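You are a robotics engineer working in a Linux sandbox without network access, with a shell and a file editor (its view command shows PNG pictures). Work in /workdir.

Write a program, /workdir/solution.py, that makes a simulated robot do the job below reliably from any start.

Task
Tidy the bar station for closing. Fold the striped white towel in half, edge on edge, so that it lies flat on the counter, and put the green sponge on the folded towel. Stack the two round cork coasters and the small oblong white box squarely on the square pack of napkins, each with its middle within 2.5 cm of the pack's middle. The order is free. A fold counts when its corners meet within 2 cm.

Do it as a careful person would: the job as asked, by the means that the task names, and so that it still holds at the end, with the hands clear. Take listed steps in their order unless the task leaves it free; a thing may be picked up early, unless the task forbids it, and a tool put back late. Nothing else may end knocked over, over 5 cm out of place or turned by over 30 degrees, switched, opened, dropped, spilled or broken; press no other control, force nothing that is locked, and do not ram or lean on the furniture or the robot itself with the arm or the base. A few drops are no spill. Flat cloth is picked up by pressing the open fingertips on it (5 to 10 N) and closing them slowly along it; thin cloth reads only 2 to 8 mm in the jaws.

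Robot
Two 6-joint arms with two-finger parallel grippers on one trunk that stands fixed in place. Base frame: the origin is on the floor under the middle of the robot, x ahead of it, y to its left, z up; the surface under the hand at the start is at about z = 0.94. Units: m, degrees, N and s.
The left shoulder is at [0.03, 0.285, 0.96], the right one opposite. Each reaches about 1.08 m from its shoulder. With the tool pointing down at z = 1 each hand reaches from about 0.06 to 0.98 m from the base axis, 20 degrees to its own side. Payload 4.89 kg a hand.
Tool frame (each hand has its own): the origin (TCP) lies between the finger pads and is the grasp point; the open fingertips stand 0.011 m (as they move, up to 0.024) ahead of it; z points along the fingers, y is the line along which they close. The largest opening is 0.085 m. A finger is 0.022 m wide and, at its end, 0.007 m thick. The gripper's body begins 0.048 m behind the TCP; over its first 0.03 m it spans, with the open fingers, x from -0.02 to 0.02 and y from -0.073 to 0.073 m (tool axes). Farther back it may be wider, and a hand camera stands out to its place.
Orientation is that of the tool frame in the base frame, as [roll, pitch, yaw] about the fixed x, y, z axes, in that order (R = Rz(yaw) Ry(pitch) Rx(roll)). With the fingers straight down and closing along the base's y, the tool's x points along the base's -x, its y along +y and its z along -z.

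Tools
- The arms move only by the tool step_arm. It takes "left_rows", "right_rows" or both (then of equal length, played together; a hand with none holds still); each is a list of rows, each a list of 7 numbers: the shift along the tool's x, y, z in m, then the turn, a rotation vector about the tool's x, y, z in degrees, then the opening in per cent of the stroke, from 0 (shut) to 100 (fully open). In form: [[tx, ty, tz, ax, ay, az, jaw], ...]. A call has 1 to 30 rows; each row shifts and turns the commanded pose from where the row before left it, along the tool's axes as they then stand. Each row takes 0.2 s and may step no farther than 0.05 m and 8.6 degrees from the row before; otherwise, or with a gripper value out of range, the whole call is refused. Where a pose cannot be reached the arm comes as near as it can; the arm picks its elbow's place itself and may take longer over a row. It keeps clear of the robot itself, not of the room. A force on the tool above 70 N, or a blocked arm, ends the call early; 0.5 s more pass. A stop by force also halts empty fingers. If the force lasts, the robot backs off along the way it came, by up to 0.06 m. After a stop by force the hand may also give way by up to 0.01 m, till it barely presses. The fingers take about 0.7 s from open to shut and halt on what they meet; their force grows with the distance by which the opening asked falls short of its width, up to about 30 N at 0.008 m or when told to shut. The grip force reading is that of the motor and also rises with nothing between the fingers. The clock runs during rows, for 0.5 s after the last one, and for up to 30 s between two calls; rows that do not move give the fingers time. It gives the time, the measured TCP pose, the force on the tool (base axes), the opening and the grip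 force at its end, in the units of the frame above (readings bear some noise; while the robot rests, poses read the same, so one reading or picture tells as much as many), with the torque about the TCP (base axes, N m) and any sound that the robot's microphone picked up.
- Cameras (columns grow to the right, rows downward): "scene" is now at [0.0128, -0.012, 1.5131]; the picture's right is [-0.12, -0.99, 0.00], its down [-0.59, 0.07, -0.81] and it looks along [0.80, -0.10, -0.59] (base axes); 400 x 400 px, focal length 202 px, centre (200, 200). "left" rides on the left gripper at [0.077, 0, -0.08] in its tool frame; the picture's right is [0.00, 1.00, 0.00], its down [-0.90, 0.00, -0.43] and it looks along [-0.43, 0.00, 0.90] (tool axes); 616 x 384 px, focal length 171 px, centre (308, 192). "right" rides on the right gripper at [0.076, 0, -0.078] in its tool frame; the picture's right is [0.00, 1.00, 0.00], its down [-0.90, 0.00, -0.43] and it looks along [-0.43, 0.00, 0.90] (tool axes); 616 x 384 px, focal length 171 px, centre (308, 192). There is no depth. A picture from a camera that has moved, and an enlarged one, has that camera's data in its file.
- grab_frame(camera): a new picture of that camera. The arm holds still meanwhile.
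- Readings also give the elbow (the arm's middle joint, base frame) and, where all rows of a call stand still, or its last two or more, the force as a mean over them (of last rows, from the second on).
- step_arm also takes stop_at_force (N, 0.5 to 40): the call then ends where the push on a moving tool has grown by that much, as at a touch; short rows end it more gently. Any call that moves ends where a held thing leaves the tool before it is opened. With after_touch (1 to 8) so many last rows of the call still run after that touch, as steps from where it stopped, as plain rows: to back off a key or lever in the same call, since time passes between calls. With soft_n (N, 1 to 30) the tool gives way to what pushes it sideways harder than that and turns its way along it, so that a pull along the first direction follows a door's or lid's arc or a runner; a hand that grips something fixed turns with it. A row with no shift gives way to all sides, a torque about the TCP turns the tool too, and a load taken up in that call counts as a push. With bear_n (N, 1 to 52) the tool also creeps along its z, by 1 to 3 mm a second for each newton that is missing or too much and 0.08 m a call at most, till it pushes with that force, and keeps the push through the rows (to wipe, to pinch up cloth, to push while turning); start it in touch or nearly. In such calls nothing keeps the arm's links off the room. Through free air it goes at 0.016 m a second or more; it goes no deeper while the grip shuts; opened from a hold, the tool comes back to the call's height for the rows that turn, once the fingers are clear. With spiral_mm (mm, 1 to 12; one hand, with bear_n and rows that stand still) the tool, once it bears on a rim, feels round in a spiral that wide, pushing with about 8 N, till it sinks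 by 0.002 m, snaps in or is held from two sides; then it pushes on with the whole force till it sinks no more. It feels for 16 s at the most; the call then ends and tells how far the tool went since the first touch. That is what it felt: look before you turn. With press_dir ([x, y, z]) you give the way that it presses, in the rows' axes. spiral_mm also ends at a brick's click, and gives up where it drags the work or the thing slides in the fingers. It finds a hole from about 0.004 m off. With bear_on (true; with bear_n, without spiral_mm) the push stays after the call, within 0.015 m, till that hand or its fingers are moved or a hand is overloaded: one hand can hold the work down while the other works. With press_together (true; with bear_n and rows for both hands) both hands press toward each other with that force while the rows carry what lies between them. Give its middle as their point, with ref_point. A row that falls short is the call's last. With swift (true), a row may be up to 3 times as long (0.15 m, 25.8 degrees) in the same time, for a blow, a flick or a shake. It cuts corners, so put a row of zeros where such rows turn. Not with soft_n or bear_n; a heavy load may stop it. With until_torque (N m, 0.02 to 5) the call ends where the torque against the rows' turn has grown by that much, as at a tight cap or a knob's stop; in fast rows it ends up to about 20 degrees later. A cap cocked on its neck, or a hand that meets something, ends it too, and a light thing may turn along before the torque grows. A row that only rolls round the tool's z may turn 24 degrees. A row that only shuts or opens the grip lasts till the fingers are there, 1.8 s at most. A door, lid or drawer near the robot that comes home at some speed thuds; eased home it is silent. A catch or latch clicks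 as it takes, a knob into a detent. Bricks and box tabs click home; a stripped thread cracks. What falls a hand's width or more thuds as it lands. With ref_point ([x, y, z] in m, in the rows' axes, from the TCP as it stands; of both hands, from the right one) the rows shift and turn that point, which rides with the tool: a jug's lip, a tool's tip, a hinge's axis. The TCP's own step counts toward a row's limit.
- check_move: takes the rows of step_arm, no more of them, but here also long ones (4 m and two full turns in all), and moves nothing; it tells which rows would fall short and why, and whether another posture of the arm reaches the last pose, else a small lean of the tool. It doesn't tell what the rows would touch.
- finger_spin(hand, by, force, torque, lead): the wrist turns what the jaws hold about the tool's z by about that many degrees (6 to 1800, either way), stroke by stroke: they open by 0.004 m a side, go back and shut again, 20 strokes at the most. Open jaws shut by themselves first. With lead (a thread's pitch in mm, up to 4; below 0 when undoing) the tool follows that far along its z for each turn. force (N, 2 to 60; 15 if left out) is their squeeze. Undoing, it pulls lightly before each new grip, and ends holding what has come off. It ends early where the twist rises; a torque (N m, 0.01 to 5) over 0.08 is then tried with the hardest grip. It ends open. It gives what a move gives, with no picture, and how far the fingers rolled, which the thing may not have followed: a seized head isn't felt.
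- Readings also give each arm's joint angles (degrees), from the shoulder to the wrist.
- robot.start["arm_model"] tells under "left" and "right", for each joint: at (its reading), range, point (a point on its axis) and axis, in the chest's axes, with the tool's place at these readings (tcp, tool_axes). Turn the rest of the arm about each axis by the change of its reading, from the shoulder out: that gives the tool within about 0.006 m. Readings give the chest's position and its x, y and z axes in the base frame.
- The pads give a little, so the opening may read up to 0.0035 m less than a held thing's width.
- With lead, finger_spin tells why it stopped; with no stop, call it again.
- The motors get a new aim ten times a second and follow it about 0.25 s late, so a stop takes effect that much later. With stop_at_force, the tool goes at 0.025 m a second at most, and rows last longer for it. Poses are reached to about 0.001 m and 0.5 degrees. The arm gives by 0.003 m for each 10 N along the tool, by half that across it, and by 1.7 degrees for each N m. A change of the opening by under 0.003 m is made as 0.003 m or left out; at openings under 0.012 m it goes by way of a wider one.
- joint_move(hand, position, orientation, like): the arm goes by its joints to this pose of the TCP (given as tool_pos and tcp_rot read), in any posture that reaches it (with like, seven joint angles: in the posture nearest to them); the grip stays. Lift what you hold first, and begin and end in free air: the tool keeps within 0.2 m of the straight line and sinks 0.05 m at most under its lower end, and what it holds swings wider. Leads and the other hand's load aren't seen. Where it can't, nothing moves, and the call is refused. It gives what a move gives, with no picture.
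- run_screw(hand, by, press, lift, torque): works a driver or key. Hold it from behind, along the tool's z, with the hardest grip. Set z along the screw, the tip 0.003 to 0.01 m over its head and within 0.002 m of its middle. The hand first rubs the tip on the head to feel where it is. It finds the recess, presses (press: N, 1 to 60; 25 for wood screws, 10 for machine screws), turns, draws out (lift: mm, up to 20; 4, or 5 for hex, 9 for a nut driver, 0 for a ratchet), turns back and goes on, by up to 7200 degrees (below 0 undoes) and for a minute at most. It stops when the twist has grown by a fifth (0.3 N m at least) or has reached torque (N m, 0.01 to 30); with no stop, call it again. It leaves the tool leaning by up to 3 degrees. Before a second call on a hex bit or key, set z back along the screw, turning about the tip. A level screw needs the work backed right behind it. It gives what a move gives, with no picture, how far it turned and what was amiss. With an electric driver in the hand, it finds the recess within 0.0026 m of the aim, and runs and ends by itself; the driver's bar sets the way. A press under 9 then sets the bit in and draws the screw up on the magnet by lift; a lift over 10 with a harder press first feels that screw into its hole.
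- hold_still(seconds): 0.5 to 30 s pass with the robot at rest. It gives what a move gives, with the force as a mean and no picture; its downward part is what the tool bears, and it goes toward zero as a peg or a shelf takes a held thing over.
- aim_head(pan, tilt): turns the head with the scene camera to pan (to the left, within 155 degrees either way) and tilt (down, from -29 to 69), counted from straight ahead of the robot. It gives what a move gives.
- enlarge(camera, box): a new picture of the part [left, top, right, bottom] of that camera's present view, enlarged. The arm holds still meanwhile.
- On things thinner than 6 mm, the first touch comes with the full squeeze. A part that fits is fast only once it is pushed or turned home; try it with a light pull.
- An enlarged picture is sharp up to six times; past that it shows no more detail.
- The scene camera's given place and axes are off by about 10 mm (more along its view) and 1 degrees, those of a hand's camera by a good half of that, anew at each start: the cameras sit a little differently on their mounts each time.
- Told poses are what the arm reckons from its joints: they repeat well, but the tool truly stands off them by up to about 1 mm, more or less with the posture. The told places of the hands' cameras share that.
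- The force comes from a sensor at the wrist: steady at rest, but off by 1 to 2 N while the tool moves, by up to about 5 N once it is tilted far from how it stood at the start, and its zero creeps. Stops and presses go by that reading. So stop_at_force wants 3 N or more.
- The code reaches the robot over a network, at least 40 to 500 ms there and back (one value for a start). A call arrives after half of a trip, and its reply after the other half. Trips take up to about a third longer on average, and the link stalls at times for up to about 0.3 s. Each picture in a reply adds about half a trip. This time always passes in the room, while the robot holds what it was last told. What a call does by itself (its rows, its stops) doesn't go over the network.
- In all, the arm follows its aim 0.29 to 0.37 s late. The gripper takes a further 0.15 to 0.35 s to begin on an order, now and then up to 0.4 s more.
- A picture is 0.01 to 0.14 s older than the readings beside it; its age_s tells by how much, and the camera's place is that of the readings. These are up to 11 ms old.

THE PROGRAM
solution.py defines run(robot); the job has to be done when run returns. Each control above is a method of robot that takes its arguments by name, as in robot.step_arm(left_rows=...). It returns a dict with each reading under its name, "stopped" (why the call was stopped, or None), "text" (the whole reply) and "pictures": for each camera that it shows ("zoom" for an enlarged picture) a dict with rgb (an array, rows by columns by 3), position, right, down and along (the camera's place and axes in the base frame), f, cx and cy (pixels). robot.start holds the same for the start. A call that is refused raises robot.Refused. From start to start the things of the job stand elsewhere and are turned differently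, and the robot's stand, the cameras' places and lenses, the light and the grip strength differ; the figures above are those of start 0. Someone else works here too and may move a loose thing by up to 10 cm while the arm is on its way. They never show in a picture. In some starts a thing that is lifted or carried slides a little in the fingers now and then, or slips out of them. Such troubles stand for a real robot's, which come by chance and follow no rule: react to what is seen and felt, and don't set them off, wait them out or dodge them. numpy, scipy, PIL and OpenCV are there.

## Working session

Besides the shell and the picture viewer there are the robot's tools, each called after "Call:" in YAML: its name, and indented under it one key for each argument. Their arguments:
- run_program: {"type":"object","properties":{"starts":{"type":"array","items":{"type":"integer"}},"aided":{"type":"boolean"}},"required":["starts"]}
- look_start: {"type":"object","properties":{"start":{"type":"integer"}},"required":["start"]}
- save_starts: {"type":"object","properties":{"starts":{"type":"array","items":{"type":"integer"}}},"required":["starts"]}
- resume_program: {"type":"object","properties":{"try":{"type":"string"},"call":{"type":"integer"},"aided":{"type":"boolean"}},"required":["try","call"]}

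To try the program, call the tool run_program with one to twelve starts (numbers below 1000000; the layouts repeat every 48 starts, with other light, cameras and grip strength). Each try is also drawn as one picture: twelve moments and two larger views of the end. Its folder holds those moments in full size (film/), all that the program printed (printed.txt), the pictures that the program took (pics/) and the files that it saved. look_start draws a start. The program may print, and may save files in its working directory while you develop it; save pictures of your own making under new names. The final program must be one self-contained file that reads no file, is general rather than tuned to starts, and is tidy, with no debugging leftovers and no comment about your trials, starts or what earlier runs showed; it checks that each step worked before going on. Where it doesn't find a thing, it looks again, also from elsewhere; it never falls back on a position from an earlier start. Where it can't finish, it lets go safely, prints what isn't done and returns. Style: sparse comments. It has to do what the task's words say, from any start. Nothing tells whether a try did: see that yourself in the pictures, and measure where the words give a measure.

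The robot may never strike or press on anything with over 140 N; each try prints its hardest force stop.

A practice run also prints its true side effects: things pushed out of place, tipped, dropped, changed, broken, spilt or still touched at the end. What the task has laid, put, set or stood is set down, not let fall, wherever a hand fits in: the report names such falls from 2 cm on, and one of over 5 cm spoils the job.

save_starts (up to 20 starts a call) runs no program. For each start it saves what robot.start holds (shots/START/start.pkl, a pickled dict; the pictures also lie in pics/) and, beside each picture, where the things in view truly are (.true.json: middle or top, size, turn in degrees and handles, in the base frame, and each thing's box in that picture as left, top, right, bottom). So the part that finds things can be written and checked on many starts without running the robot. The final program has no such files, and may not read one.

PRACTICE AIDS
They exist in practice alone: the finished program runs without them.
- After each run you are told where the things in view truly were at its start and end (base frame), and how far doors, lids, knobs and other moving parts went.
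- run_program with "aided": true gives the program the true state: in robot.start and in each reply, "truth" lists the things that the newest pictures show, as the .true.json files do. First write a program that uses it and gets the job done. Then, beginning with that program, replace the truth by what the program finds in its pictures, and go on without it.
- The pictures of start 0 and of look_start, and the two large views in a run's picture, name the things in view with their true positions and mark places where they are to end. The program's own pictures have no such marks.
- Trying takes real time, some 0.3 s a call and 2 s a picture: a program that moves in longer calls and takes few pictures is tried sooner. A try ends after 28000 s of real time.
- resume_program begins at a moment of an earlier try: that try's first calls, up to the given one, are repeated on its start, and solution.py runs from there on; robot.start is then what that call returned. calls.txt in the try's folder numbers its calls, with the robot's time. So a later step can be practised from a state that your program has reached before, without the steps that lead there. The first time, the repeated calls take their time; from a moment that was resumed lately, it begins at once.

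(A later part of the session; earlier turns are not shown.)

Call:
run_program:
  starts: [193,197,201,205,209,213,217,221,225,229,233,237]

```text
start 193: the program ran to its end; ended at 228 s after 119 calls; force stops 0; side effects: none; picture: runs/039_start193/film.png
truly, at the start (base frame, m): bar towel middle [0.594, 0.231, 0.941], its own corners [[0.74, 0.073, 0.941], [0.742, 0.375, 0.941], [0.458, 0.383, 0.941], [0.456, 0.082, 0.943]], 100% lying open; coaster middle [0.489, -0.07, 0.943], turned 16.0 degrees; napkin pack middle [0.867, -0.147, 0.96], turned 131.0 degrees; coaster middle [0.568, -0.216, 0.943], turned -56.0 degrees; cocktail pick box middle [0.833, 0.128, 0.955], turned 90.0 degrees; sponge middle [0.952, 0.298, 0.956]; rinser plate middle [0.745, -0.288, 0.963], slid to -0.0 (shut 0.0, open 0.006); ice block middle [0.69, -0.508, 1.01], turned 85.0 degrees
truly, at the end (base frame, m): bar towel middle [0.557, 0.23, 0.942], its own corners [[0.623, 0.073, 0.943], [0.63, 0.374, 0.943], [0.629, 0.379, 0.941], [0.619, 0.077, 0.941]], 52% lying open; coaster middle [0.866, -0.148, 0.989], turned 5.0 degrees; napkin pack middle [0.867, -0.147, 0.96], turned 131.0 degrees; coaster middle [0.866, -0.147, 0.983], turned -46.0 degrees; cocktail pick box middle [0.866, -0.148, 1.007], turned 41.0 degrees; sponge middle [0.56, 0.23, 0.958]; ice block middle [0.69, -0.508, 1.01], turned 85.0 degrees; cutting board middle [0.629, -0.584, 0.96], turned 92.0 degrees
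truly, parts that move: rinser plate slides from 0 (shut) to 6 (open) mm: -0 at the start, -0 to -0 on the way, -0 at the end

start 197: the program ran to its end; ended at 300 s after 137 calls; force stops 0; side effects: none; picture: runs/039_start197/film.png
truly, at the start (base frame, m): bar towel middle [0.544, 0.231, 0.941], its own corners [[0.69, 0.073, 0.941], [0.692, 0.375, 0.941], [0.408, 0.383, 0.941], [0.406, 0.082, 0.943]], 100% lying open; coaster middle [0.442, -0.037, 0.943], turned 159.0 degrees; napkin pack middle [0.738, -0.127, 0.96], turned -166.0 degrees; coaster middle [0.542, -0.199, 0.943], turned 67.0 degrees; cocktail pick box middle [1.021, -0.06, 0.955], turned 90.0 degrees; sponge middle [0.99, 0.157, 0.956]; rinser plate middle [0.695, -0.288, 0.963], slid to -0.0 (shut 0.0, open 0.006)
truly, at the end (base frame, m): bar towel middle [0.509, 0.235, 0.942], its own corners [[0.577, 0.077, 0.942], [0.58, 0.379, 0.943], [0.576, 0.387, 0.941], [0.579, 0.085, 0.941]], 53% lying open; coaster middle [0.74, -0.127, 0.989], turned 106.0 degrees; napkin pack middle [0.738, -0.127, 0.96], turned -166.0 degrees; cocktail pick box middle [0.738, -0.128, 1.007], turned 104.0 degrees; sponge middle [0.512, 0.232, 0.958]; ice block middle [0.64, -0.508, 1.01], turned 85.0 degrees; cutting board middle [0.579, -0.584, 0.96], turned 92.0 degrees; rinser plate middle [0.695, -0.288, 0.963], slid to -0.0 (shut 0.0, open 0.006); small shaker tin middle [0.775, -0.525, 1.183], turned 90.0 degrees
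truly, parts that move: rinser plate slides from 0 (shut) to 6 (open) mm: -0 at the start, -0 to -0 on the way, -0 at the end

start 201: the program ran to its end; ended at 246 s after 123 calls; force stops 0; side effects: none; picture: runs/039_start201/film.png
truly, at the start (base frame, m): bar towel middle [0.544, 0.231, 0.941], its own corners [[0.69, 0.073, 0.941], [0.692, 0.375, 0.941], [0.408, 0.383, 0.941], [0.406, 0.082, 0.943]], 100% lying open; coaster middle [0.462, -0.138, 0.943], turned -49.0 degrees; napkin pack middle [0.655, -0.015, 0.96], turned 163.0 degrees; coaster middle [0.437, -0.311, 0.943], turned 161.0 degrees; cocktail pick box middle [1.014, 0.13, 0.955], turned 90.0 degrees; sponge middle [0.878, 0.259, 0.956]; rinser plate middle [0.695, -0.288, 0.963], slid to -0.0 (shut 0.0, open 0.006); ice block middle [0.64, -0.508, 1.01], turned 85.0 degrees
truly, at the end (base frame, m): bar towel middle [0.505, 0.232, 0.942], its own corners [[0.57, 0.075, 0.943], [0.577, 0.377, 0.943], [0.585, 0.375, 0.941], [0.561, 0.075, 0.941]], 52% lying open; coaster middle [0.657, -0.014, 0.983], turned -50.0 degrees; napkin pack middle [0.655, -0.015, 0.96], turned 162.0 degrees; coaster middle [0.657, -0.015, 0.989], turned 160.0 degrees; cocktail pick box middle [0.655, -0.015, 1.007], turned 73.0 degrees; sponge middle [0.509, 0.232, 0.958]; ice block middle [0.64, -0.508, 1.01], turned 85.0 degrees; cutting board middle [0.579, -0.584, 0.96], turned 92.0 degrees; rinser plate middle [0.695, -0.288, 0.963], slid to -0.0 (shut 0.0, open 0.006); small shaker tin middle [0.775, -0.525, 1.183], turned 90.0 degrees
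truly, parts that move: rinser plate slides from 0 (shut) to 6 (open) mm: -0 at the start, -0 to -0 on the way, -0 at the end

start 205: the program ran to its end; ended at 230 s after 121 calls; force stops 0; side effects: none; picture: runs/039_start205/film.png
truly, at the start (base frame, m): bar towel middle [0.594, 0.281, 0.941], its own corners [[0.74, 0.123, 0.941], [0.742, 0.425, 0.941], [0.458, 0.433, 0.941], [0.456, 0.132, 0.943]], 100% lying open; coaster middle [0.636, -0.051, 0.943], turned 82.0 degrees; napkin pack middle [0.914, -0.029, 0.96], turned -19.0 degrees; coaster middle [0.553, -0.256, 0.943], turned 136.0 degrees; cocktail pick box middle [0.838, 0.093, 0.955], turned 90.0 degrees; sponge middle [0.898, 0.292, 0.956]; rinser plate middle [0.745, -0.238, 0.963], slid to -0.0 (shut 0.0, open 0.006); ice block middle [0.69, -0.458, 1.01], turned 85.0 degrees
truly, at the end (base frame, m): bar towel middle [0.554, 0.281, 0.942], its own corners [[0.62, 0.124, 0.943], [0.627, 0.426, 0.943], [0.626, 0.429, 0.941], [0.614, 0.127, 0.941]], 51% lying open; mixing counter top [0.81, -0.55, 0.94], turned 90.0 degrees; coaster middle [0.912, -0.029, 0.983], turned 84.0 degrees; napkin pack middle [0.914, -0.029, 0.96], turned -19.0 degrees; coaster middle [0.913, -0.03, 0.989], turned 144.0 degrees; cocktail pick box middle [0.913, -0.031, 1.007], turned 71.0 degrees; sponge middle [0.557, 0.283, 0.958]; cutting board middle [0.629, -0.534, 0.96], turned 92.0 degrees; ice block middle [0.69, -0.458, 1.01], turned 85.0 degrees
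truly, parts that move: rinser plate slides from 0 (shut) to 6 (open) mm: -0 at the start, -0 to -0 on the way, -0 at the end

start 209: the program ran to its end; ended at 256 s after 120 calls; force stops 0; side effects: none; picture: runs/039_start209/film.png
truly, at the start (base frame, m): bar towel middle [0.544, 0.231, 0.941], its own corners [[0.69, 0.073, 0.941], [0.692, 0.375, 0.941], [0.408, 0.383, 0.941], [0.406, 0.082, 0.943]], 100% lying open; coaster middle [0.48, 0.001, 0.943], turned 49.0 degrees; napkin pack middle [0.875, -0.05, 0.96], turned 179.0 degrees; coaster middle [0.506, -0.199, 0.943], turned 170.0 degrees; cocktail pick box middle [0.994, -0.035, 0.955], turned 90.0 degrees; sponge middle [0.824, 0.156, 0.956]; rinser plate middle [0.695, -0.288, 0.963], slid to -0.0 (shut 0.0, open 0.006); ice block middle [0.64, -0.508, 1.01], turned 85.0 degrees; small shaker tin middle [0.775, -0.525, 1.183], turned 90.0 degrees; shaker tin middle [0.775, -0.525, 1.05], turned 90.0 degrees; cutting board middle [0.579, -0.584, 0.96], turned 92.0 degrees
truly, at the end (base frame, m): bar towel middle [0.508, 0.235, 0.942], its own corners [[0.576, 0.079, 0.943], [0.578, 0.38, 0.943], [0.573, 0.387, 0.941], [0.577, 0.085, 0.941]], 53% lying open; coaster middle [0.875, -0.052, 0.989], turned 69.0 degrees; napkin pack middle [0.875, -0.05, 0.96], turned 179.0 degrees; coaster middle [0.876, -0.052, 0.983], turned 148.0 degrees; cocktail pick box middle [0.873, -0.052, 1.007], turned 88.0 degrees; sponge middle [0.512, 0.236, 0.958]; ice block middle [0.64, -0.508, 1.01], turned 85.0 degrees; cutting board middle [0.579, -0.584, 0.96], turned 92.0 degrees; rinser plate middle [0.695, -0.288, 0.963], slid to -0.0 (shut 0.0, open 0.006); small shaker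 tin middle [0.775, -0.525, 1.183], turned 90.0 degrees
truly, parts that move: rinser plate slides from 0 (shut) to 6 (open) mm: -0 at the start, -0 to -0 on the way, -0 at the end

start 213: the program ran to its end; ended at 270 s after 133 calls; force stops 0; side effects: none; picture: runs/039_start213/film.png
truly, at the start (base frame, m): bar towel middle [0.544, 0.231, 0.941], its own corners [[0.69, 0.073, 0.941], [0.692, 0.375, 0.941], [0.408, 0.383, 0.941], [0.406, 0.082, 0.943]], 100% lying open; coaster middle [0.481, -0.036, 0.943], turned 159.0 degrees; napkin pack middle [0.625, -0.057, 0.96], turned 43.0 degrees; coaster middle [0.512, -0.235, 0.943], turned 53.0 degrees; cocktail pick box middle [0.889, -0.068, 0.955], turned 90.0 degrees; sponge middle [0.75, 0.189, 0.956]; rinser plate middle [0.695, -0.288, 0.963], slid to -0.0 (shut 0.0, open 0.006)
truly, at the end (base frame, m): bar towel middle [0.504, 0.233, 0.942], its own corners [[0.568, 0.074, 0.943], [0.578, 0.376, 0.943], [0.578, 0.38, 0.941], [0.564, 0.078, 0.941]], 51% lying open; coaster middle [0.626, -0.058, 0.983], turned 158.0 degrees; napkin pack middle [0.625, -0.057, 0.96], turned 43.0 degrees; coaster middle [0.625, -0.058, 0.989], turned 52.0 degrees; cocktail pick box middle [0.626, -0.057, 1.007], turned 133.0 degrees; sponge middle [0.507, 0.233, 0.958]; ice block middle [0.64, -0.508, 1.01], turned 85.0 degrees; cutting board middle [0.579, -0.584, 0.96], turned 92.0 degrees; rinser plate middle [0.695, -0.288, 0.963], slid to -0.0 (shut 0.0, open 0.006); small shaker tin middle [0.775, -0.525, 1.183], turned 90.0 degrees
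truly, parts that move: rinser plate slides from 0 (shut) to 6 (open) mm: -0 at the start, -0 to -0 on the way, -0 at the end
Trouble: a move fell short: stopped in row 10 (right hand): the held thing left the tool; the commanded pose is now the measured one

start 217: the program ran to its end; ended at 328 s after 163 calls; force stops 0; side effects: none; picture: runs/039_start217/film.png
truly, at the start (base frame, m): bar towel middle [0.956, -0.131, 0.941], its own corners [[0.81, 0.026, 0.941], [0.808, -0.275, 0.941], [1.092, -0.283, 0.941], [1.094, 0.018, 0.943]], 100% lying open; mixing counter top [0.74, 0.7, 0.94], turned -90.0 degrees; coaster middle [1.063, 0.113, 0.943], turned 19.0 degrees; napkin pack middle [0.822, 0.092, 0.96], turned 64.0 degrees; coaster middle [0.969, 0.262, 0.943], turned 136.0 degrees; cocktail pick box middle [0.421, 0.054, 0.955], turned -90.0 degrees; sponge middle [0.693, 0.049, 0.956]; rinser plate middle [0.805, 0.388, 0.963], slid to -0.0 (shut 0.0, open 0.006); small shaker tin middle [0.725, 0.625, 1.183], turned -90.0 degrees
truly, at the end (base frame, m): bar towel middle [0.759, -0.125, 0.942], its own corners [[0.829, 0.03, 0.941], [0.824, -0.271, 0.941], [0.828, -0.275, 0.943], [0.83, 0.026, 0.944]], 53% lying open; coaster middle [0.819, 0.091, 0.989], turned 19.0 degrees; napkin pack middle [0.82, 0.097, 0.96], turned 66.0 degrees; coaster middle [0.821, 0.092, 0.983], turned 134.0 degrees; cocktail pick box middle [0.823, 0.093, 1.007], turned -116.0 degrees; sponge middle [0.762, -0.126, 0.958]; small shaker tin middle [0.725, 0.625, 1.183], turned -90.0 degrees
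truly, parts that move: rinser plate slides from 0 (shut) to 6 (open) mm: -0 at the start, -0 to -0 on the way, -0 at the end

start 221: the program ran to its end; ended at 248 s after 125 calls; force stops 0; side effects: none; picture: runs/039_start221/film.png
truly, at the start (base frame, m): bar towel middle [0.544, 0.281, 0.941], its own corners [[0.69, 0.123, 0.941], [0.692, 0.425, 0.941], [0.408, 0.433, 0.941], [0.406, 0.132, 0.943]], 100% lying open; coaster middle [0.574, -0.025, 0.943], turned -110.0 degrees; napkin pack middle [0.837, 0.063, 0.96], turned -122.0 degrees; coaster middle [0.464, -0.275, 0.943], turned 9.0 degrees; cocktail pick box middle [0.881, 0.203, 0.955], turned 90.0 degrees; sponge middle [0.766, 0.407, 0.956]; rinser plate middle [0.695, -0.238, 0.963], slid to -0.0 (shut 0.0, open 0.006)
truly, at the end (base frame, m): bar towel middle [0.508, 0.285, 0.942], its own corners [[0.572, 0.125, 0.942], [0.578, 0.426, 0.943], [0.574, 0.439, 0.941], [0.584, 0.138, 0.941]], 55% lying open; mixing counter top [0.76, -0.55, 0.94], turned 90.0 degrees; coaster middle [0.837, 0.06, 0.983], turned -121.0 degrees; napkin pack middle [0.837, 0.063, 0.96], turned -122.0 degrees; coaster middle [0.836, 0.063, 0.989], turned 7.0 degrees; cocktail pick box middle [0.836, 0.061, 1.007], turned 58.0 degrees; sponge middle [0.513, 0.281, 0.958]; ice block middle [0.64, -0.458, 1.01], turned 85.0 degrees; cutting board middle [0.579, -0.534, 0.96], turned 92.0 degrees; small shaker tin middle [0.775, -0.475, 1.183], turned 90.0 degrees; rinser plate middle [0.695, -0.238, 0.963], slid to -0.0 (shut 0.0, open 0.006); shaker tin middle [0.775, -0.475, 1.05], turned 90.0 degrees
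truly, parts that move: rinser plate slides from 0 (shut) to 6 (open) mm: -0 at the start, -0 to -0 on the way, -0 at the end

start 225: the program ran to its end; ended at 227 s after 121 calls; force stops 0; side effects: none; picture: runs/039_start225/film.png
truly, at the start (base frame, m): bar towel middle [0.594, 0.181, 0.941], its own corners [[0.74, 0.023, 0.941], [0.742, 0.325, 0.941], [0.458, 0.333, 0.941], [0.456, 0.032, 0.943]], 100% lying open; coaster middle [0.724, -0.037, 0.943], turned 93.0 degrees; napkin pack middle [0.751, -0.168, 0.96], turned 177.0 degrees; coaster middle [0.562, -0.345, 0.943], turned -102.0 degrees; cocktail pick box middle [0.921, -0.104, 0.955], turned 90.0 degrees; sponge middle [1.081, 0.215, 0.956]; rinser plate middle [0.745, -0.338, 0.963], slid to -0.0 (shut 0.0, open 0.006)
truly, at the end (base frame, m): bar towel middle [0.555, 0.18, 0.942], its own corners [[0.622, 0.023, 0.943], [0.628, 0.324, 0.943], [0.629, 0.326, 0.941], [0.616, 0.025, 0.941]], 52% lying open; napkin pack middle [0.751, -0.168, 0.96], turned 177.0 degrees; coaster middle [0.752, -0.166, 0.989], turned -134.0 degrees; cocktail pick box middle [0.752, -0.167, 1.007], turned 88.0 degrees; sponge middle [0.558, 0.185, 0.958]; ice block middle [0.69, -0.558, 1.01], turned 85.0 degrees; cutting board middle [0.629, -0.634, 0.96], turned 92.0 degrees
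truly, parts that move: rinser plate slides from 0 (shut) to 6 (open) mm: -0 at the start, -0 to -0 on the way, -0 at the end

start 229: the program ran to its end; ended at 239 s after 121 calls; force stops 0; side effects: none; picture: runs/039_start229/film.png
truly, at the start (base frame, m): bar towel middle [0.594, 0.231, 0.941], its own corners [[0.74, 0.073, 0.941], [0.742, 0.375, 0.941], [0.458, 0.383, 0.941], [0.456, 0.082, 0.943]], 100% lying open; mixing counter top [0.81, -0.6, 0.94], turned 90.0 degrees; coaster middle [0.578, 0.0, 0.943], turned 16.0 degrees; napkin pack middle [0.94, -0.136, 0.96], turned 33.0 degrees; coaster middle [0.532, -0.266, 0.943], turned 12.0 degrees; cocktail pick box middle [0.808, -0.089, 0.955], turned 90.0 degrees; sponge middle [0.799, 0.15, 0.956]; rinser plate middle [0.745, -0.288, 0.963], slid to -0.0 (shut 0.0, open 0.006); ice block middle [0.69, -0.508, 1.01], turned 85.0 degrees; cutting board middle [0.629, -0.584, 0.96], turned 92.0 degrees; small shaker tin middle [0.825, -0.525, 1.183], turned 90.0 degrees; shaker tin middle [0.825, -0.525, 1.05], turned 90.0 degrees
truly, at the end (base frame, m): bar towel middle [0.56, 0.23, 0.942], its own corners [[0.63, 0.074, 0.943], [0.632, 0.376, 0.943], [0.629, 0.377, 0.941], [0.622, 0.076, 0.941]], 51% lying open; coaster middle [0.94, -0.137, 0.983], turned 38.0 degrees; napkin pack middle [0.94, -0.136, 0.96], turned 33.0 degrees; coaster middle [0.94, -0.138, 0.989], turned -2.0 degrees; cocktail pick box middle [0.939, -0.138, 1.007], turned 123.0 degrees; sponge middle [0.563, 0.231, 0.958]; ice block middle [0.69, -0.508, 1.01], turned 85.0 degrees; cutting board middle [0.629, -0.584, 0.96], turned 92.0 degrees
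truly, parts that move: rinser plate slides from 0 (shut) to 6 (open) mm: -0 at the start, -0 to -0 on the way, -0 at the end

start 233: the program ran to its end; ended at 303 s after 150 calls; force stops 0; side effects: none; picture: runs/039_start233/film.png
truly, at the start (base frame, m): bar towel middle [0.544, 0.281, 0.941], its own corners [[0.69, 0.123, 0.941], [0.692, 0.425, 0.941], [0.408, 0.433, 0.941], [0.406, 0.132, 0.943]], 100% lying open; mixing counter top [0.76, -0.55, 0.94], turned 90.0 degrees; coaster middle [0.465, 0.001, 0.943], turned -106.0 degrees; napkin pack middle [0.687, -0.057, 0.96], turned -72.0 degrees; coaster middle [0.538, -0.253, 0.943], turned 134.0 degrees; cocktail pick box middle [0.963, -0.003, 0.955], turned 90.0 degrees; sponge middle [1.003, 0.322, 0.956]; rinser plate middle [0.695, -0.238, 0.963], slid to -0.0 (shut 0.0, open 0.006); ice block middle [0.64, -0.458, 1.01], turned 85.0 degrees; small shaker tin middle [0.775, -0.475, 1.183], turned 90.0 degrees; shaker tin middle [0.775, -0.475, 1.05], turned 90.0 degrees; cutting board middle [0.579, -0.534, 0.96], turned 92.0 degrees
truly, at the end (base frame, m): bar towel middle [0.505, 0.281, 0.942], its own corners [[0.576, 0.123, 0.942], [0.58, 0.425, 0.942], [0.567, 0.431, 0.941], [0.566, 0.13, 0.941]], 50% lying open; mixing counter top [0.76, -0.55, 0.94], turned 90.0 degrees; coaster middle [0.691, -0.056, 0.983], turned -141.0 degrees; napkin pack middle [0.688, -0.056, 0.96], turned -72.0 degrees; coaster middle [0.69, -0.056, 0.989], turned 101.0 degrees; cocktail pick box middle [0.687, -0.057, 1.007], turned 108.0 degrees; sponge middle [0.507, 0.282, 0.958]; ice block middle [0.64, -0.458, 1.01], turned 85.0 degrees; cutting board middle [0.579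, -0.534, 0.96], turned 92.0 degrees; small shaker tin middle [0.775, -0.475, 1.183], turned 90.0 degrees; rinser plate middle [0.695, -0.238, 0.963], slid to -0.0 (shut 0.0, open 0.006); shaker tin middle [0.775, -0.475, 1.05], turned 90.0 degrees
truly, parts that move: rinser plate slides from 0 (shut) to 6 (open) mm: -0 at the start, -0 to -0 on the way, -0 at the end
Trouble: the first coaster is not in the fingers

start 237: the program ran to its end; ended at 297 s after 143 calls; force stops 0; side effects: none; picture: runs/039_start237/film.png
truly, at the start (base frame, m): bar towel middle [0.544, 0.231, 0.941], its own corners [[0.69, 0.073, 0.941], [0.692, 0.375, 0.941], [0.408, 0.383, 0.941], [0.406, 0.082, 0.943]], 100% lying open; mixing counter top [0.76, -0.6, 0.94], turned 90.0 degrees; coaster middle [0.543, 0.002, 0.943], turned 48.0 degrees; napkin pack middle [0.833, 0.12, 0.96], turned -108.0 degrees; coaster middle [0.462, -0.146, 0.943], turned -71.0 degrees; cocktail pick box middle [0.935, 0.22, 0.955], turned 90.0 degrees; sponge middle [1.015, 0.115, 0.956]; rinser plate middle [0.695, -0.288, 0.963], slid to -0.0 (shut 0.0, open 0.006); ice block middle [0.64, -0.508, 1.01], turned 85.0 degrees; small shaker tin middle [0.775, -0.525, 1.183], turned 90.0 degrees
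truly, at the end (base frame, m): bar towel middle [0.503, 0.233, 0.942], its own corners [[0.57, 0.074, 0.943], [0.579, 0.376, 0.943], [0.571, 0.382, 0.941], [0.566, 0.081, 0.941]], 51% lying open; coaster middle [0.832, 0.121, 0.983], turned 68.0 degrees; napkin pack middle [0.833, 0.12, 0.96], turned -108.0 degrees; coaster middle [0.832, 0.117, 0.989], turned -72.0 degrees; cocktail pick box middle [0.831, 0.118, 1.007], turned 72.0 degrees; sponge middle [0.506, 0.233, 0.958]; ice block middle [0.64, -0.508, 1.01], turned 85.0 degrees; cutting board middle [0.579, -0.584, 0.96], turned 92.0 degrees; rinser plate middle [0.695, -0.288, 0.963], slid to -0.0 (shut 0.0, open 0.006); small shaker tin middle [0.775, -0.525, 1.183], turned 90.0 degrees
truly, parts that move: rinser plate slides from 0 (shut) to 6 (open) mm: -0 at the start, -0 to -0 on the way, -0 at the end
```

Call:
run_program:
  starts: [194,198,202,206,210,214,218,222,226,230,234,238]

```text
start 194: the program ran to its end; ended at 223 s after 123 calls; force stops 0; side effects: none; picture: runs/040_start194/film.png
truly, at the start (base frame, m): bar towel middle [0.544, 0.232, 0.941], its own corners [[0.689, 0.074, 0.941], [0.692, 0.375, 0.941], [0.408, 0.383, 0.941], [0.406, 0.082, 0.943]], 100% lying open; coaster middle [0.462, 0.007, 0.943], turned 69.0 degrees; napkin pack middle [0.92, 0.036, 0.96], turned 97.0 degrees; coaster middle [0.531, -0.155, 0.943], turned 85.0 degrees; cocktail pick box middle [0.807, 0.155, 0.955], turned 90.0 degrees; sponge middle [0.949, 0.305, 0.956]
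truly, at the end (base frame, m): bar towel middle [0.503, 0.232, 0.942], its own corners [[0.568, 0.073, 0.943], [0.579, 0.375, 0.943], [0.577, 0.378, 0.941], [0.562, 0.077, 0.941]], 51% lying open; mixing counter top [0.76, -0.6, 0.94], turned 90.0 degrees; coaster middle [0.919, 0.035, 0.989], turned 16.0 degrees; napkin pack middle [0.92, 0.037, 0.96], turned 97.0 degrees; coaster middle [0.919, 0.035, 0.983], turned 63.0 degrees; cocktail pick box middle [0.917, 0.035, 1.007], turned 97.0 degrees; sponge middle [0.506, 0.232, 0.958]; ice block middle [0.64, -0.508, 1.01], turned 85.0 degrees; cutting board middle [0.579, -0.584, 0.96], turned 92.0 degrees; rinser plate middle [0.695, -0.288, 0.963], slid to -0.0 (shut 0.0, open 0.006); small shaker tin middle [0.775, -0.525, 1.183], turned 90.0 degrees
truly, parts that move: rinser plate slides from 0 (shut) to 6 (open) mm: -0 at the start, -0 to -0 on the way, -0 at the end

start 198: the program ran to its end; ended at 231 s after 123 calls; force stops 0; side effects: none; picture: runs/040_start198/film.png
truly, at the start (base frame, m): bar towel middle [0.594, 0.231, 0.941], its own corners [[0.74, 0.073, 0.941], [0.742, 0.375, 0.941], [0.458, 0.383, 0.941], [0.456, 0.082, 0.943]], 100% lying open; mixing counter top [0.81, -0.6, 0.94], turned 90.0 degrees; coaster middle [0.506, -0.147, 0.943], turned 108.0 degrees; napkin pack middle [0.864, 0.106, 0.96], turned -106.0 degrees; coaster middle [0.598, -0.309, 0.943], turned 142.0 degrees; cocktail pick box middle [0.975, 0.006, 0.955], turned 90.0 degrees; sponge middle [0.933, 0.3, 0.956]; rinser plate middle [0.745, -0.288, 0.963], slid to -0.0 (shut 0.0, open 0.006)
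truly, at the end (base frame, m): bar towel middle [0.561, 0.231, 0.942], its own corners [[0.627, 0.075, 0.943], [0.631, 0.376, 0.943], [0.636, 0.38, 0.941], [0.629, 0.078, 0.941]], 54% lying open; coaster middle [0.865, 0.103, 0.983], turned 96.0 degrees; napkin pack middle [0.864, 0.106, 0.96], turned -106.0 degrees; coaster middle [0.866, 0.103, 0.989], turned 149.0 degrees; cocktail pick box middle [0.866, 0.103, 1.007], turned 75.0 degrees; sponge middle [0.566, 0.233, 0.958]; ice block middle [0.69, -0.508, 1.01], turned 85.0 degrees; cutting board middle [0.629, -0.584, 0.96], turned 92.0 degrees
truly, parts that move: rinser plate slides from 0 (shut) to 6 (open) mm: -0 at the start, -0 to -0 on the way, -0 at the end

start 202: the program ran to its end; ended at 362 s after 174 calls; force stops 0; side effects: none; picture: runs/040_start202/film.png
truly, at the start (base frame, m): bar towel middle [0.956, -0.131, 0.941], its own corners [[0.81, 0.026, 0.941], [0.808, -0.275, 0.941], [1.092, -0.283, 0.941], [1.094, 0.018, 0.943]], 100% lying open; mixing counter top [0.74, 0.7, 0.94], turned -90.0 degrees; coaster middle [0.843, 0.165, 0.943], turned -18.0 degrees; napkin pack middle [0.688, -0.043, 0.96], turned 73.0 degrees; coaster middle [1.015, 0.386, 0.943], turned -85.0 degrees; cocktail pick box middle [0.422, 0.024, 0.955], turned -90.0 degrees; sponge middle [0.672, -0.265, 0.956]; rinser plate middle [0.805, 0.388, 0.963], slid to -0.0 (shut 0.0, open 0.006); small shaker tin middle [0.725, 0.625, 1.183], turned -90.0 degrees; shaker tin middle [0.725, 0.625, 1.05], turned -90.0 degrees
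truly, at the end (base frame, m): bar towel middle [0.815, -0.003, 0.942], its own corners [[0.871, 0.157, 0.941], [0.884, -0.145, 0.941], [0.891, -0.151, 0.943], [0.883, 0.15, 0.943]], 52% lying open; coaster middle [0.688, -0.042, 0.983], turned -17.0 degrees; napkin pack middle [0.688, -0.043, 0.96], turned 74.0 degrees; coaster middle [0.686, -0.042, 0.989], turned -89.0 degrees; cocktail pick box middle [0.687, -0.042, 1.007], turned -106.0 degrees; sponge middle [0.822, -0.001, 0.958]; small shaker tin middle [0.725, 0.625, 1.183], turned -90.0 degrees
truly, parts that move: rinser plate slides from 0 (shut) to 6 (open) mm: -0 at the start, -0 to -0 on the way, -0 at the end

start 206: the program ran to its end; ended at 238 s after 130 calls; force stops 0; side effects: none; picture: runs/040_start206/film.png
truly, at the start (base frame, m): bar towel middle [0.544, 0.231, 0.941], its own corners [[0.69, 0.073, 0.941], [0.692, 0.375, 0.941], [0.408, 0.383, 0.941], [0.406, 0.082, 0.943]], 100% lying open; coaster middle [0.545, -0.104, 0.943], turned 134.0 degrees; napkin pack middle [0.816, 0.126, 0.96], turned -31.0 degrees; coaster middle [0.504, -0.285, 0.943], turned 43.0 degrees; cocktail pick box middle [0.932, 0.247, 0.955], turned 90.0 degrees; sponge middle [0.931, 0.342, 0.956]; rinser plate middle [0.695, -0.288, 0.963], slid to -0.0 (shut 0.0, open 0.006)
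truly, at the end (base frame, m): bar towel middle [0.504, 0.233, 0.942], its own corners [[0.572, 0.075, 0.943], [0.579, 0.377, 0.943], [0.572, 0.382, 0.941], [0.566, 0.08, 0.941]], 51% lying open; coaster middle [0.818, 0.122, 0.983], turned 122.0 degrees; napkin pack middle [0.816, 0.126, 0.96], turned -31.0 degrees; coaster middle [0.818, 0.123, 0.989], turned 51.0 degrees; cocktail pick box middle [0.817, 0.121, 1.007], turned 60.0 degrees; sponge middle [0.505, 0.231, 0.958]; ice block middle [0.64, -0.508, 1.01], turned 85.0 degrees; cutting board middle [0.579, -0.584, 0.96], turned 92.0 degrees; rinser plate middle [0.695, -0.288, 0.963], slid to -0.0 (shut 0.0, open 0.006); small shaker tin middle [0.775, -0.525, 1.183], turned 90.0 degrees
truly, parts that move: rinser plate slides from 0 (shut) to 6 (open) mm: -0 at the start, -0 to -0 on the way, -0 at the end

start 210: the program ran to its end; ended at 281 s after 126 calls; force stops 0; side effects: none; picture: runs/040_start210/film.png
truly, at the start (base frame, m): bar towel middle [0.544, 0.231, 0.941], its own corners [[0.69, 0.073, 0.941], [0.692, 0.375, 0.941], [0.408, 0.383, 0.941], [0.406, 0.082, 0.943]], 100% lying open; coaster middle [0.455, -0.069, 0.943], turned -152.0 degrees; napkin pack middle [0.899, -0.104, 0.96], turned -118.0 degrees; coaster middle [0.516, -0.226, 0.943], turned -107.0 degrees; cocktail pick box middle [0.763, -0.081, 0.955], turned 90.0 degrees; sponge middle [0.982, 0.253, 0.956]
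truly, at the end (base frame, m): bar towel middle [0.51, 0.232, 0.942], its own corners [[0.576, 0.074, 0.942], [0.579, 0.376, 0.943], [0.578, 0.384, 0.941], [0.581, 0.083, 0.941]], 54% lying open; coaster middle [0.898, -0.103, 0.989], turned -174.0 degrees; napkin pack middle [0.899, -0.104, 0.96], turned -118.0 degrees; coaster middle [0.898, -0.103, 0.983], turned -119.0 degrees; cocktail pick box middle [0.898, -0.102, 1.007], turned 63.0 degrees; sponge middle [0.516, 0.237, 0.958]; ice block middle [0.64, -0.508, 1.01], turned 85.0 degrees; cutting board middle [0.579, -0.584, 0.96], turned 92.0 degrees; rinser plate middle [0.695, -0.288, 0.963], slid to -0.0 (shut 0.0, open 0.006); small shaker tin middle [0.775, -0.525, 1.183], turned 90.0 degrees
truly, parts that move: rinser plate slides from 0 (shut) to 6 (open) mm: -0 at the start, -0 to -0 on the way, -0 at the end

start 214: the program ran to its end; ended at 252 s after 123 calls; force stops 0; side effects: none; picture: runs/040_start214/film.png
truly, at the start (base frame, m): bar towel middle [0.544, 0.181, 0.941], its own corners [[0.69, 0.023, 0.941], [0.692, 0.325, 0.941], [0.408, 0.333, 0.941], [0.406, 0.032, 0.943]], 100% lying open; coaster middle [0.466, -0.035, 0.943], turned 88.0 degrees; napkin pack middle [0.881, -0.116, 0.96], turned -121.0 degrees; coaster middle [0.47, -0.205, 0.943], turned 6.0 degrees; cocktail pick box middle [1.0, 0.094, 0.955], turned 90.0 degrees; sponge middle [0.796, 0.221, 0.956]
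truly, at the end (base frame, m): bar towel middle [0.504, 0.181, 0.942], its own corners [[0.567, 0.022, 0.943], [0.578, 0.323, 0.943], [0.575, 0.33, 0.941], [0.567, 0.028, 0.941]], 52% lying open; coaster middle [0.881, -0.115, 0.989], turned 35.0 degrees; napkin pack middle [0.882, -0.115, 0.96], turned -121.0 degrees; coaster middle [0.88, -0.115, 0.983], turned -17.0 degrees; cocktail pick box middle [0.879, -0.114, 1.007], turned 59.0 degrees; sponge middle [0.507, 0.182, 0.958]; ice block middle [0.64, -0.558, 1.01], turned 85.0 degrees; cutting board middle [0.579, -0.634, 0.96], turned 92.0 degrees; rinser plate middle [0.695, -0.338, 0.963], slid to -0.0 (shut 0.0, open 0.006)
truly, parts that move: rinser plate slides from 0 (shut) to 6 (open) mm: -0 at the start, -0 to -0 on the way, -0 at the end

start 218: the program ran to its end; ended at 220 s after 119 calls; force stops 0; side effects: none; picture: runs/040_start218/film.png
truly, at the start (base frame, m): bar towel middle [0.544, 0.281, 0.941], its own corners [[0.69, 0.123, 0.941], [0.692, 0.425, 0.941], [0.408, 0.433, 0.941], [0.406, 0.132, 0.943]], 100% lying open; mixing counter top [0.76, -0.55, 0.94], turned 90.0 degrees; coaster middle [0.58, -0.016, 0.943], turned 84.0 degrees; napkin pack middle [0.725, -0.015, 0.96], turned -106.0 degrees; coaster middle [0.492, -0.188, 0.943], turned 65.0 degrees; cocktail pick box middle [0.879, -0.013, 0.955], turned 90.0 degrees; sponge middle [0.751, 0.143, 0.956]; rinser plate middle [0.695, -0.238, 0.963], slid to -0.0 (shut 0.0, open 0.006); ice block middle [0.64, -0.458, 1.01], turned 85.0 degrees
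truly, at the end (base frame, m): bar towel middle [0.504, 0.285, 0.942], its own corners [[0.573, 0.127, 0.943], [0.577, 0.429, 0.943], [0.574, 0.433, 0.941], [0.565, 0.131, 0.941]], 51% lying open; mixing counter top [0.76, -0.55, 0.94], turned 90.0 degrees; coaster middle [0.727, -0.017, 0.983], turned 62.0 degrees; napkin pack middle [0.725, -0.015, 0.96], turned -106.0 degrees; coaster middle [0.727, -0.017, 0.989], turned 64.0 degrees; cocktail pick box middle [0.726, -0.015, 1.007], turned 74.0 degrees; sponge middle [0.509, 0.286, 0.958]; ice block middle [0.64, -0.458, 1.01], turned 85.0 degrees; cutting board middle [0.579, -0.534, 0.96], turned 92.0 degrees; small shaker tin middle [0.775, -0.475, 1.183], turned 90.0 degrees; rinser plate middle [0.695, -0.238, 0.963], slid to -0.0 (shut 0.0, open 0.006); shaker tin middle [0.775, -0.475, 1.05], turned 90.0 degrees
truly, parts that move: rinser plate slides from 0 (shut) to 6 (open) mm: -0 at the start, -0 to -0 on the way, -0 at the end

start 222: the program ran to its end; ended at 241 s after 122 calls; force stops 0; side effects: none; picture: runs/040_start222/film.png
truly, at the start (base frame, m): bar towel middle [0.544, 0.132, 0.941], its own corners [[0.69, -0.026, 0.941], [0.692, 0.275, 0.941], [0.408, 0.283, 0.941], [0.406, -0.018, 0.943]], 100% lying open; mixing counter top [0.76, -0.7, 0.94], turned 90.0 degrees; coaster middle [0.484, -0.128, 0.943], turned -25.0 degrees; napkin pack middle [0.856, -0.264, 0.96], turned -29.0 degrees; coaster middle [0.463, -0.382, 0.943], turned 161.0 degrees; cocktail pick box middle [0.805, 0.046, 0.955], turned 90.0 degrees; sponge middle [0.963, 0.044, 0.956]; rinser plate middle [0.695, -0.388, 0.963], slid to -0.0 (shut 0.0, open 0.006); ice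 block middle [0.64, -0.608, 1.01], turned 85.0 degrees; small shaker tin middle [0.775, -0.625, 1.183], turned 90.0 degrees
truly, at the end (base frame, m): bar towel middle [0.503, 0.129, 0.942], its own corners [[0.569, -0.03, 0.943], [0.58, 0.272, 0.943], [0.576, 0.275, 0.941], [0.561, -0.026, 0.941]], 51% lying open; coaster middle [0.855, -0.265, 0.983], turned -36.0 degrees; napkin pack middle [0.856, -0.264, 0.96], turned -29.0 degrees; coaster middle [0.857, -0.265, 0.989], turned 168.0 degrees; cocktail pick box middle [0.855, -0.265, 1.007], turned 62.0 degrees; sponge middle [0.506, 0.128, 0.958]; ice block middle [0.64, -0.608, 1.01], turned 85.0 degrees; rinser plate middle [0.695, -0.388, 0.963], slid to -0.0 (shut 0.0, open 0.006); cutting board middle [0.579, -0.684, 0.96], turned 92.0 degrees
truly, parts that move: rinser plate slides from 0 (shut) to 6 (open) mm: -0 at the start, -0 to -0 on the way, -0 at the end

start 226: the program ran to its end; ended at 304 s after 153 calls; force stops 0; side effects: none; picture: runs/040_start226/film.png
truly, at the start (base frame, m): bar towel middle [0.956, -0.131, 0.941], its own corners [[0.81, 0.026, 0.941], [0.808, -0.275, 0.941], [1.092, -0.283, 0.941], [1.094, 0.018, 0.943]], 100% lying open; mixing counter top [0.74, 0.7, 0.94], turned -90.0 degrees; coaster middle [1.029, 0.089, 0.943], turned 173.0 degrees; napkin pack middle [0.593, 0.239, 0.96], turned -150.0 degrees; coaster middle [0.95, 0.271, 0.943], turned -71.0 degrees; cocktail pick box middle [0.423, 0.095, 0.955], turned -90.0 degrees; sponge middle [0.58, -0.221, 0.956]; rinser plate middle [0.805, 0.388, 0.963], slid to -0.0 (shut 0.0, open 0.006)
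truly, at the end (base frame, m): bar towel middle [0.774, -0.108, 0.942], its own corners [[0.858, 0.04, 0.941], [0.833, -0.261, 0.941], [0.838, -0.258, 0.943], [0.845, 0.043, 0.945]], 53% lying open; coaster middle [0.595, 0.238, 0.989], turned -178.0 degrees; napkin pack middle [0.593, 0.239, 0.96], turned -150.0 degrees; coaster middle [0.595, 0.238, 0.983], turned -82.0 degrees; cocktail pick box middle [0.594, 0.241, 1.007], turned -60.0 degrees; sponge middle [0.778, -0.111, 0.958]; small shaker tin middle [0.725, 0.625, 1.183], turned -90.0 degrees
truly, parts that move: rinser plate slides from 0 (shut) to 6 (open) mm: -0 at the start, -0 to -0 on the way, -0 at the end

start 230: the program ran to its end; ended at 248 s after 121 calls; force stops 0; side effects: none; picture: runs/040_start230/film.png
truly, at the start (base frame, m): bar towel middle [0.544, 0.282, 0.941], its own corners [[0.689, 0.124, 0.941], [0.692, 0.425, 0.941], [0.408, 0.433, 0.941], [0.406, 0.132, 0.943]], 100% lying open; coaster middle [0.46, 0.05, 0.943], turned 78.0 degrees; napkin pack middle [0.801, 0.004, 0.96], turned -67.0 degrees; coaster middle [0.511, -0.144, 0.943], turned -51.0 degrees; cocktail pick box middle [0.978, 0.178, 0.955], turned 90.0 degrees; sponge middle [0.829, 0.135, 0.956]
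truly, at the end (base frame, m): bar towel middle [0.513, 0.284, 0.942], its own corners [[0.575, 0.127, 0.943], [0.582, 0.429, 0.943], [0.592, 0.43, 0.941], [0.578, 0.128, 0.941]], 54% lying open; mixing counter top [0.76, -0.55, 0.94], turned 90.0 degrees; coaster middle [0.802, 0.004, 0.989], turned 24.0 degrees; napkin pack middle [0.802, 0.005, 0.96], turned -67.0 degrees; coaster middle [0.803, 0.002, 0.983], turned -85.0 degrees; cocktail pick box middle [0.803, 0.001, 1.007], turned 113.0 degrees; sponge middle [0.52, 0.286, 0.958]; ice block middle [0.64, -0.458, 1.01], turned 85.0 degrees; cutting board middle [0.579, -0.534, 0.96], turned 92.0 degrees; small shaker tin middle [0.775, -0.475, 1.183], turned 90.0 degrees; rinser plate middle [0.695, -0.238, 0.963], slid to -0.0 (shut 0.0, open 0.006); shaker tin middle [0.775, -0.475, 1.05], turned 90.0 degrees
truly, parts that move: rinser plate slides from 0 (shut) to 6 (open) mm: -0 at the start, -0 to -0 on the way, -0 at the end

start 234: the program ran to its end; ended at 224 s after 122 calls; force stops 0; side effects: none; picture: runs/040_start234/film.png
truly, at the start (base frame, m): bar towel middle [0.544, 0.181, 0.941], its own corners [[0.69, 0.023, 0.941], [0.692, 0.325, 0.941], [0.408, 0.333, 0.941], [0.406, 0.032, 0.943]], 100% lying open; coaster middle [0.537, -0.134, 0.943], turned 44.0 degrees; napkin pack middle [0.929, -0.084, 0.96], turned 130.0 degrees; coaster middle [0.441, -0.338, 0.943], turned 80.0 degrees; cocktail pick box middle [1.036, 0.131, 0.955], turned 90.0 degrees; sponge middle [0.869, 0.16, 0.956]; rinser plate middle [0.695, -0.338, 0.963], slid to -0.0 (shut 0.0, open 0.006)
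truly, at the end (base frame, m): bar towel middle [0.502, 0.181, 0.942], its own corners [[0.569, 0.023, 0.943], [0.576, 0.325, 0.943], [0.573, 0.329, 0.941], [0.564, 0.027, 0.941]], 51% lying open; coaster middle [0.928, -0.084, 0.983], turned 44.0 degrees; napkin pack middle [0.929, -0.084, 0.96], turned 130.0 degrees; coaster middle [0.929, -0.083, 0.989], turned 88.0 degrees; cocktail pick box middle [0.928, -0.083, 1.007], turned 41.0 degrees; sponge middle [0.504, 0.183, 0.958]; ice block middle [0.64, -0.558, 1.01], turned 85.0 degrees; cutting board middle [0.579, -0.634, 0.96], turned 92.0 degrees; rinser plate middle [0.695, -0.338, 0.963], slid to -0.0 (shut 0.0, open 0.006)
truly, parts that move: rinser plate slides from 0 (shut) to 6 (open) mm: -0 at the start, -0 to -0 on the way, -0 at the end

start 238: the program ran to its end; ended at 234 s after 124 calls; force stops 0; side effects: none; picture: runs/040_start238/film.png
truly, at the start (base frame, m): bar towel middle [0.594, 0.231, 0.941], its own corners [[0.74, 0.073, 0.941], [0.742, 0.375, 0.941], [0.458, 0.383, 0.941], [0.456, 0.082, 0.943]], 100% lying open; mixing counter top [0.81, -0.6, 0.94], turned 90.0 degrees; coaster middle [0.541, 0.001, 0.943], turned -58.0 degrees; napkin pack middle [0.953, 0.015, 0.96], turned -27.0 degrees; coaster middle [0.533, -0.159, 0.943], turned 2.0 degrees; cocktail pick box middle [1.09, 0.225, 0.955], turned 90.0 degrees; sponge middle [0.819, 0.294, 0.956]
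truly, at the end (base frame, m): bar towel middle [0.558, 0.231, 0.942], its own corners [[0.621, 0.074, 0.943], [0.632, 0.376, 0.943], [0.642, 0.372, 0.941], [0.611, 0.072, 0.941]], 53% lying open; mixing counter top [0.81, -0.6, 0.94], turned 90.0 degrees; coaster middle [0.95, 0.013, 0.983], turned -110.0 degrees; napkin pack middle [0.953, 0.015, 0.96], turned -27.0 degrees; coaster middle [0.951, 0.013, 0.989], turned -11.0 degrees; cocktail pick box middle [0.952, 0.011, 1.007], turned 63.0 degrees; sponge middle [0.561, 0.233, 0.958]; ice block middle [0.69, -0.508, 1.01], turned 85.0 degrees; cutting board middle [0.629, -0.584, 0.96], turned 92.0 degrees
truly, parts that move: rinser plate slides from 0 (shut) to 6 (open) mm: -0 at the start, -0 to -0 on the way, -0 at the end
```

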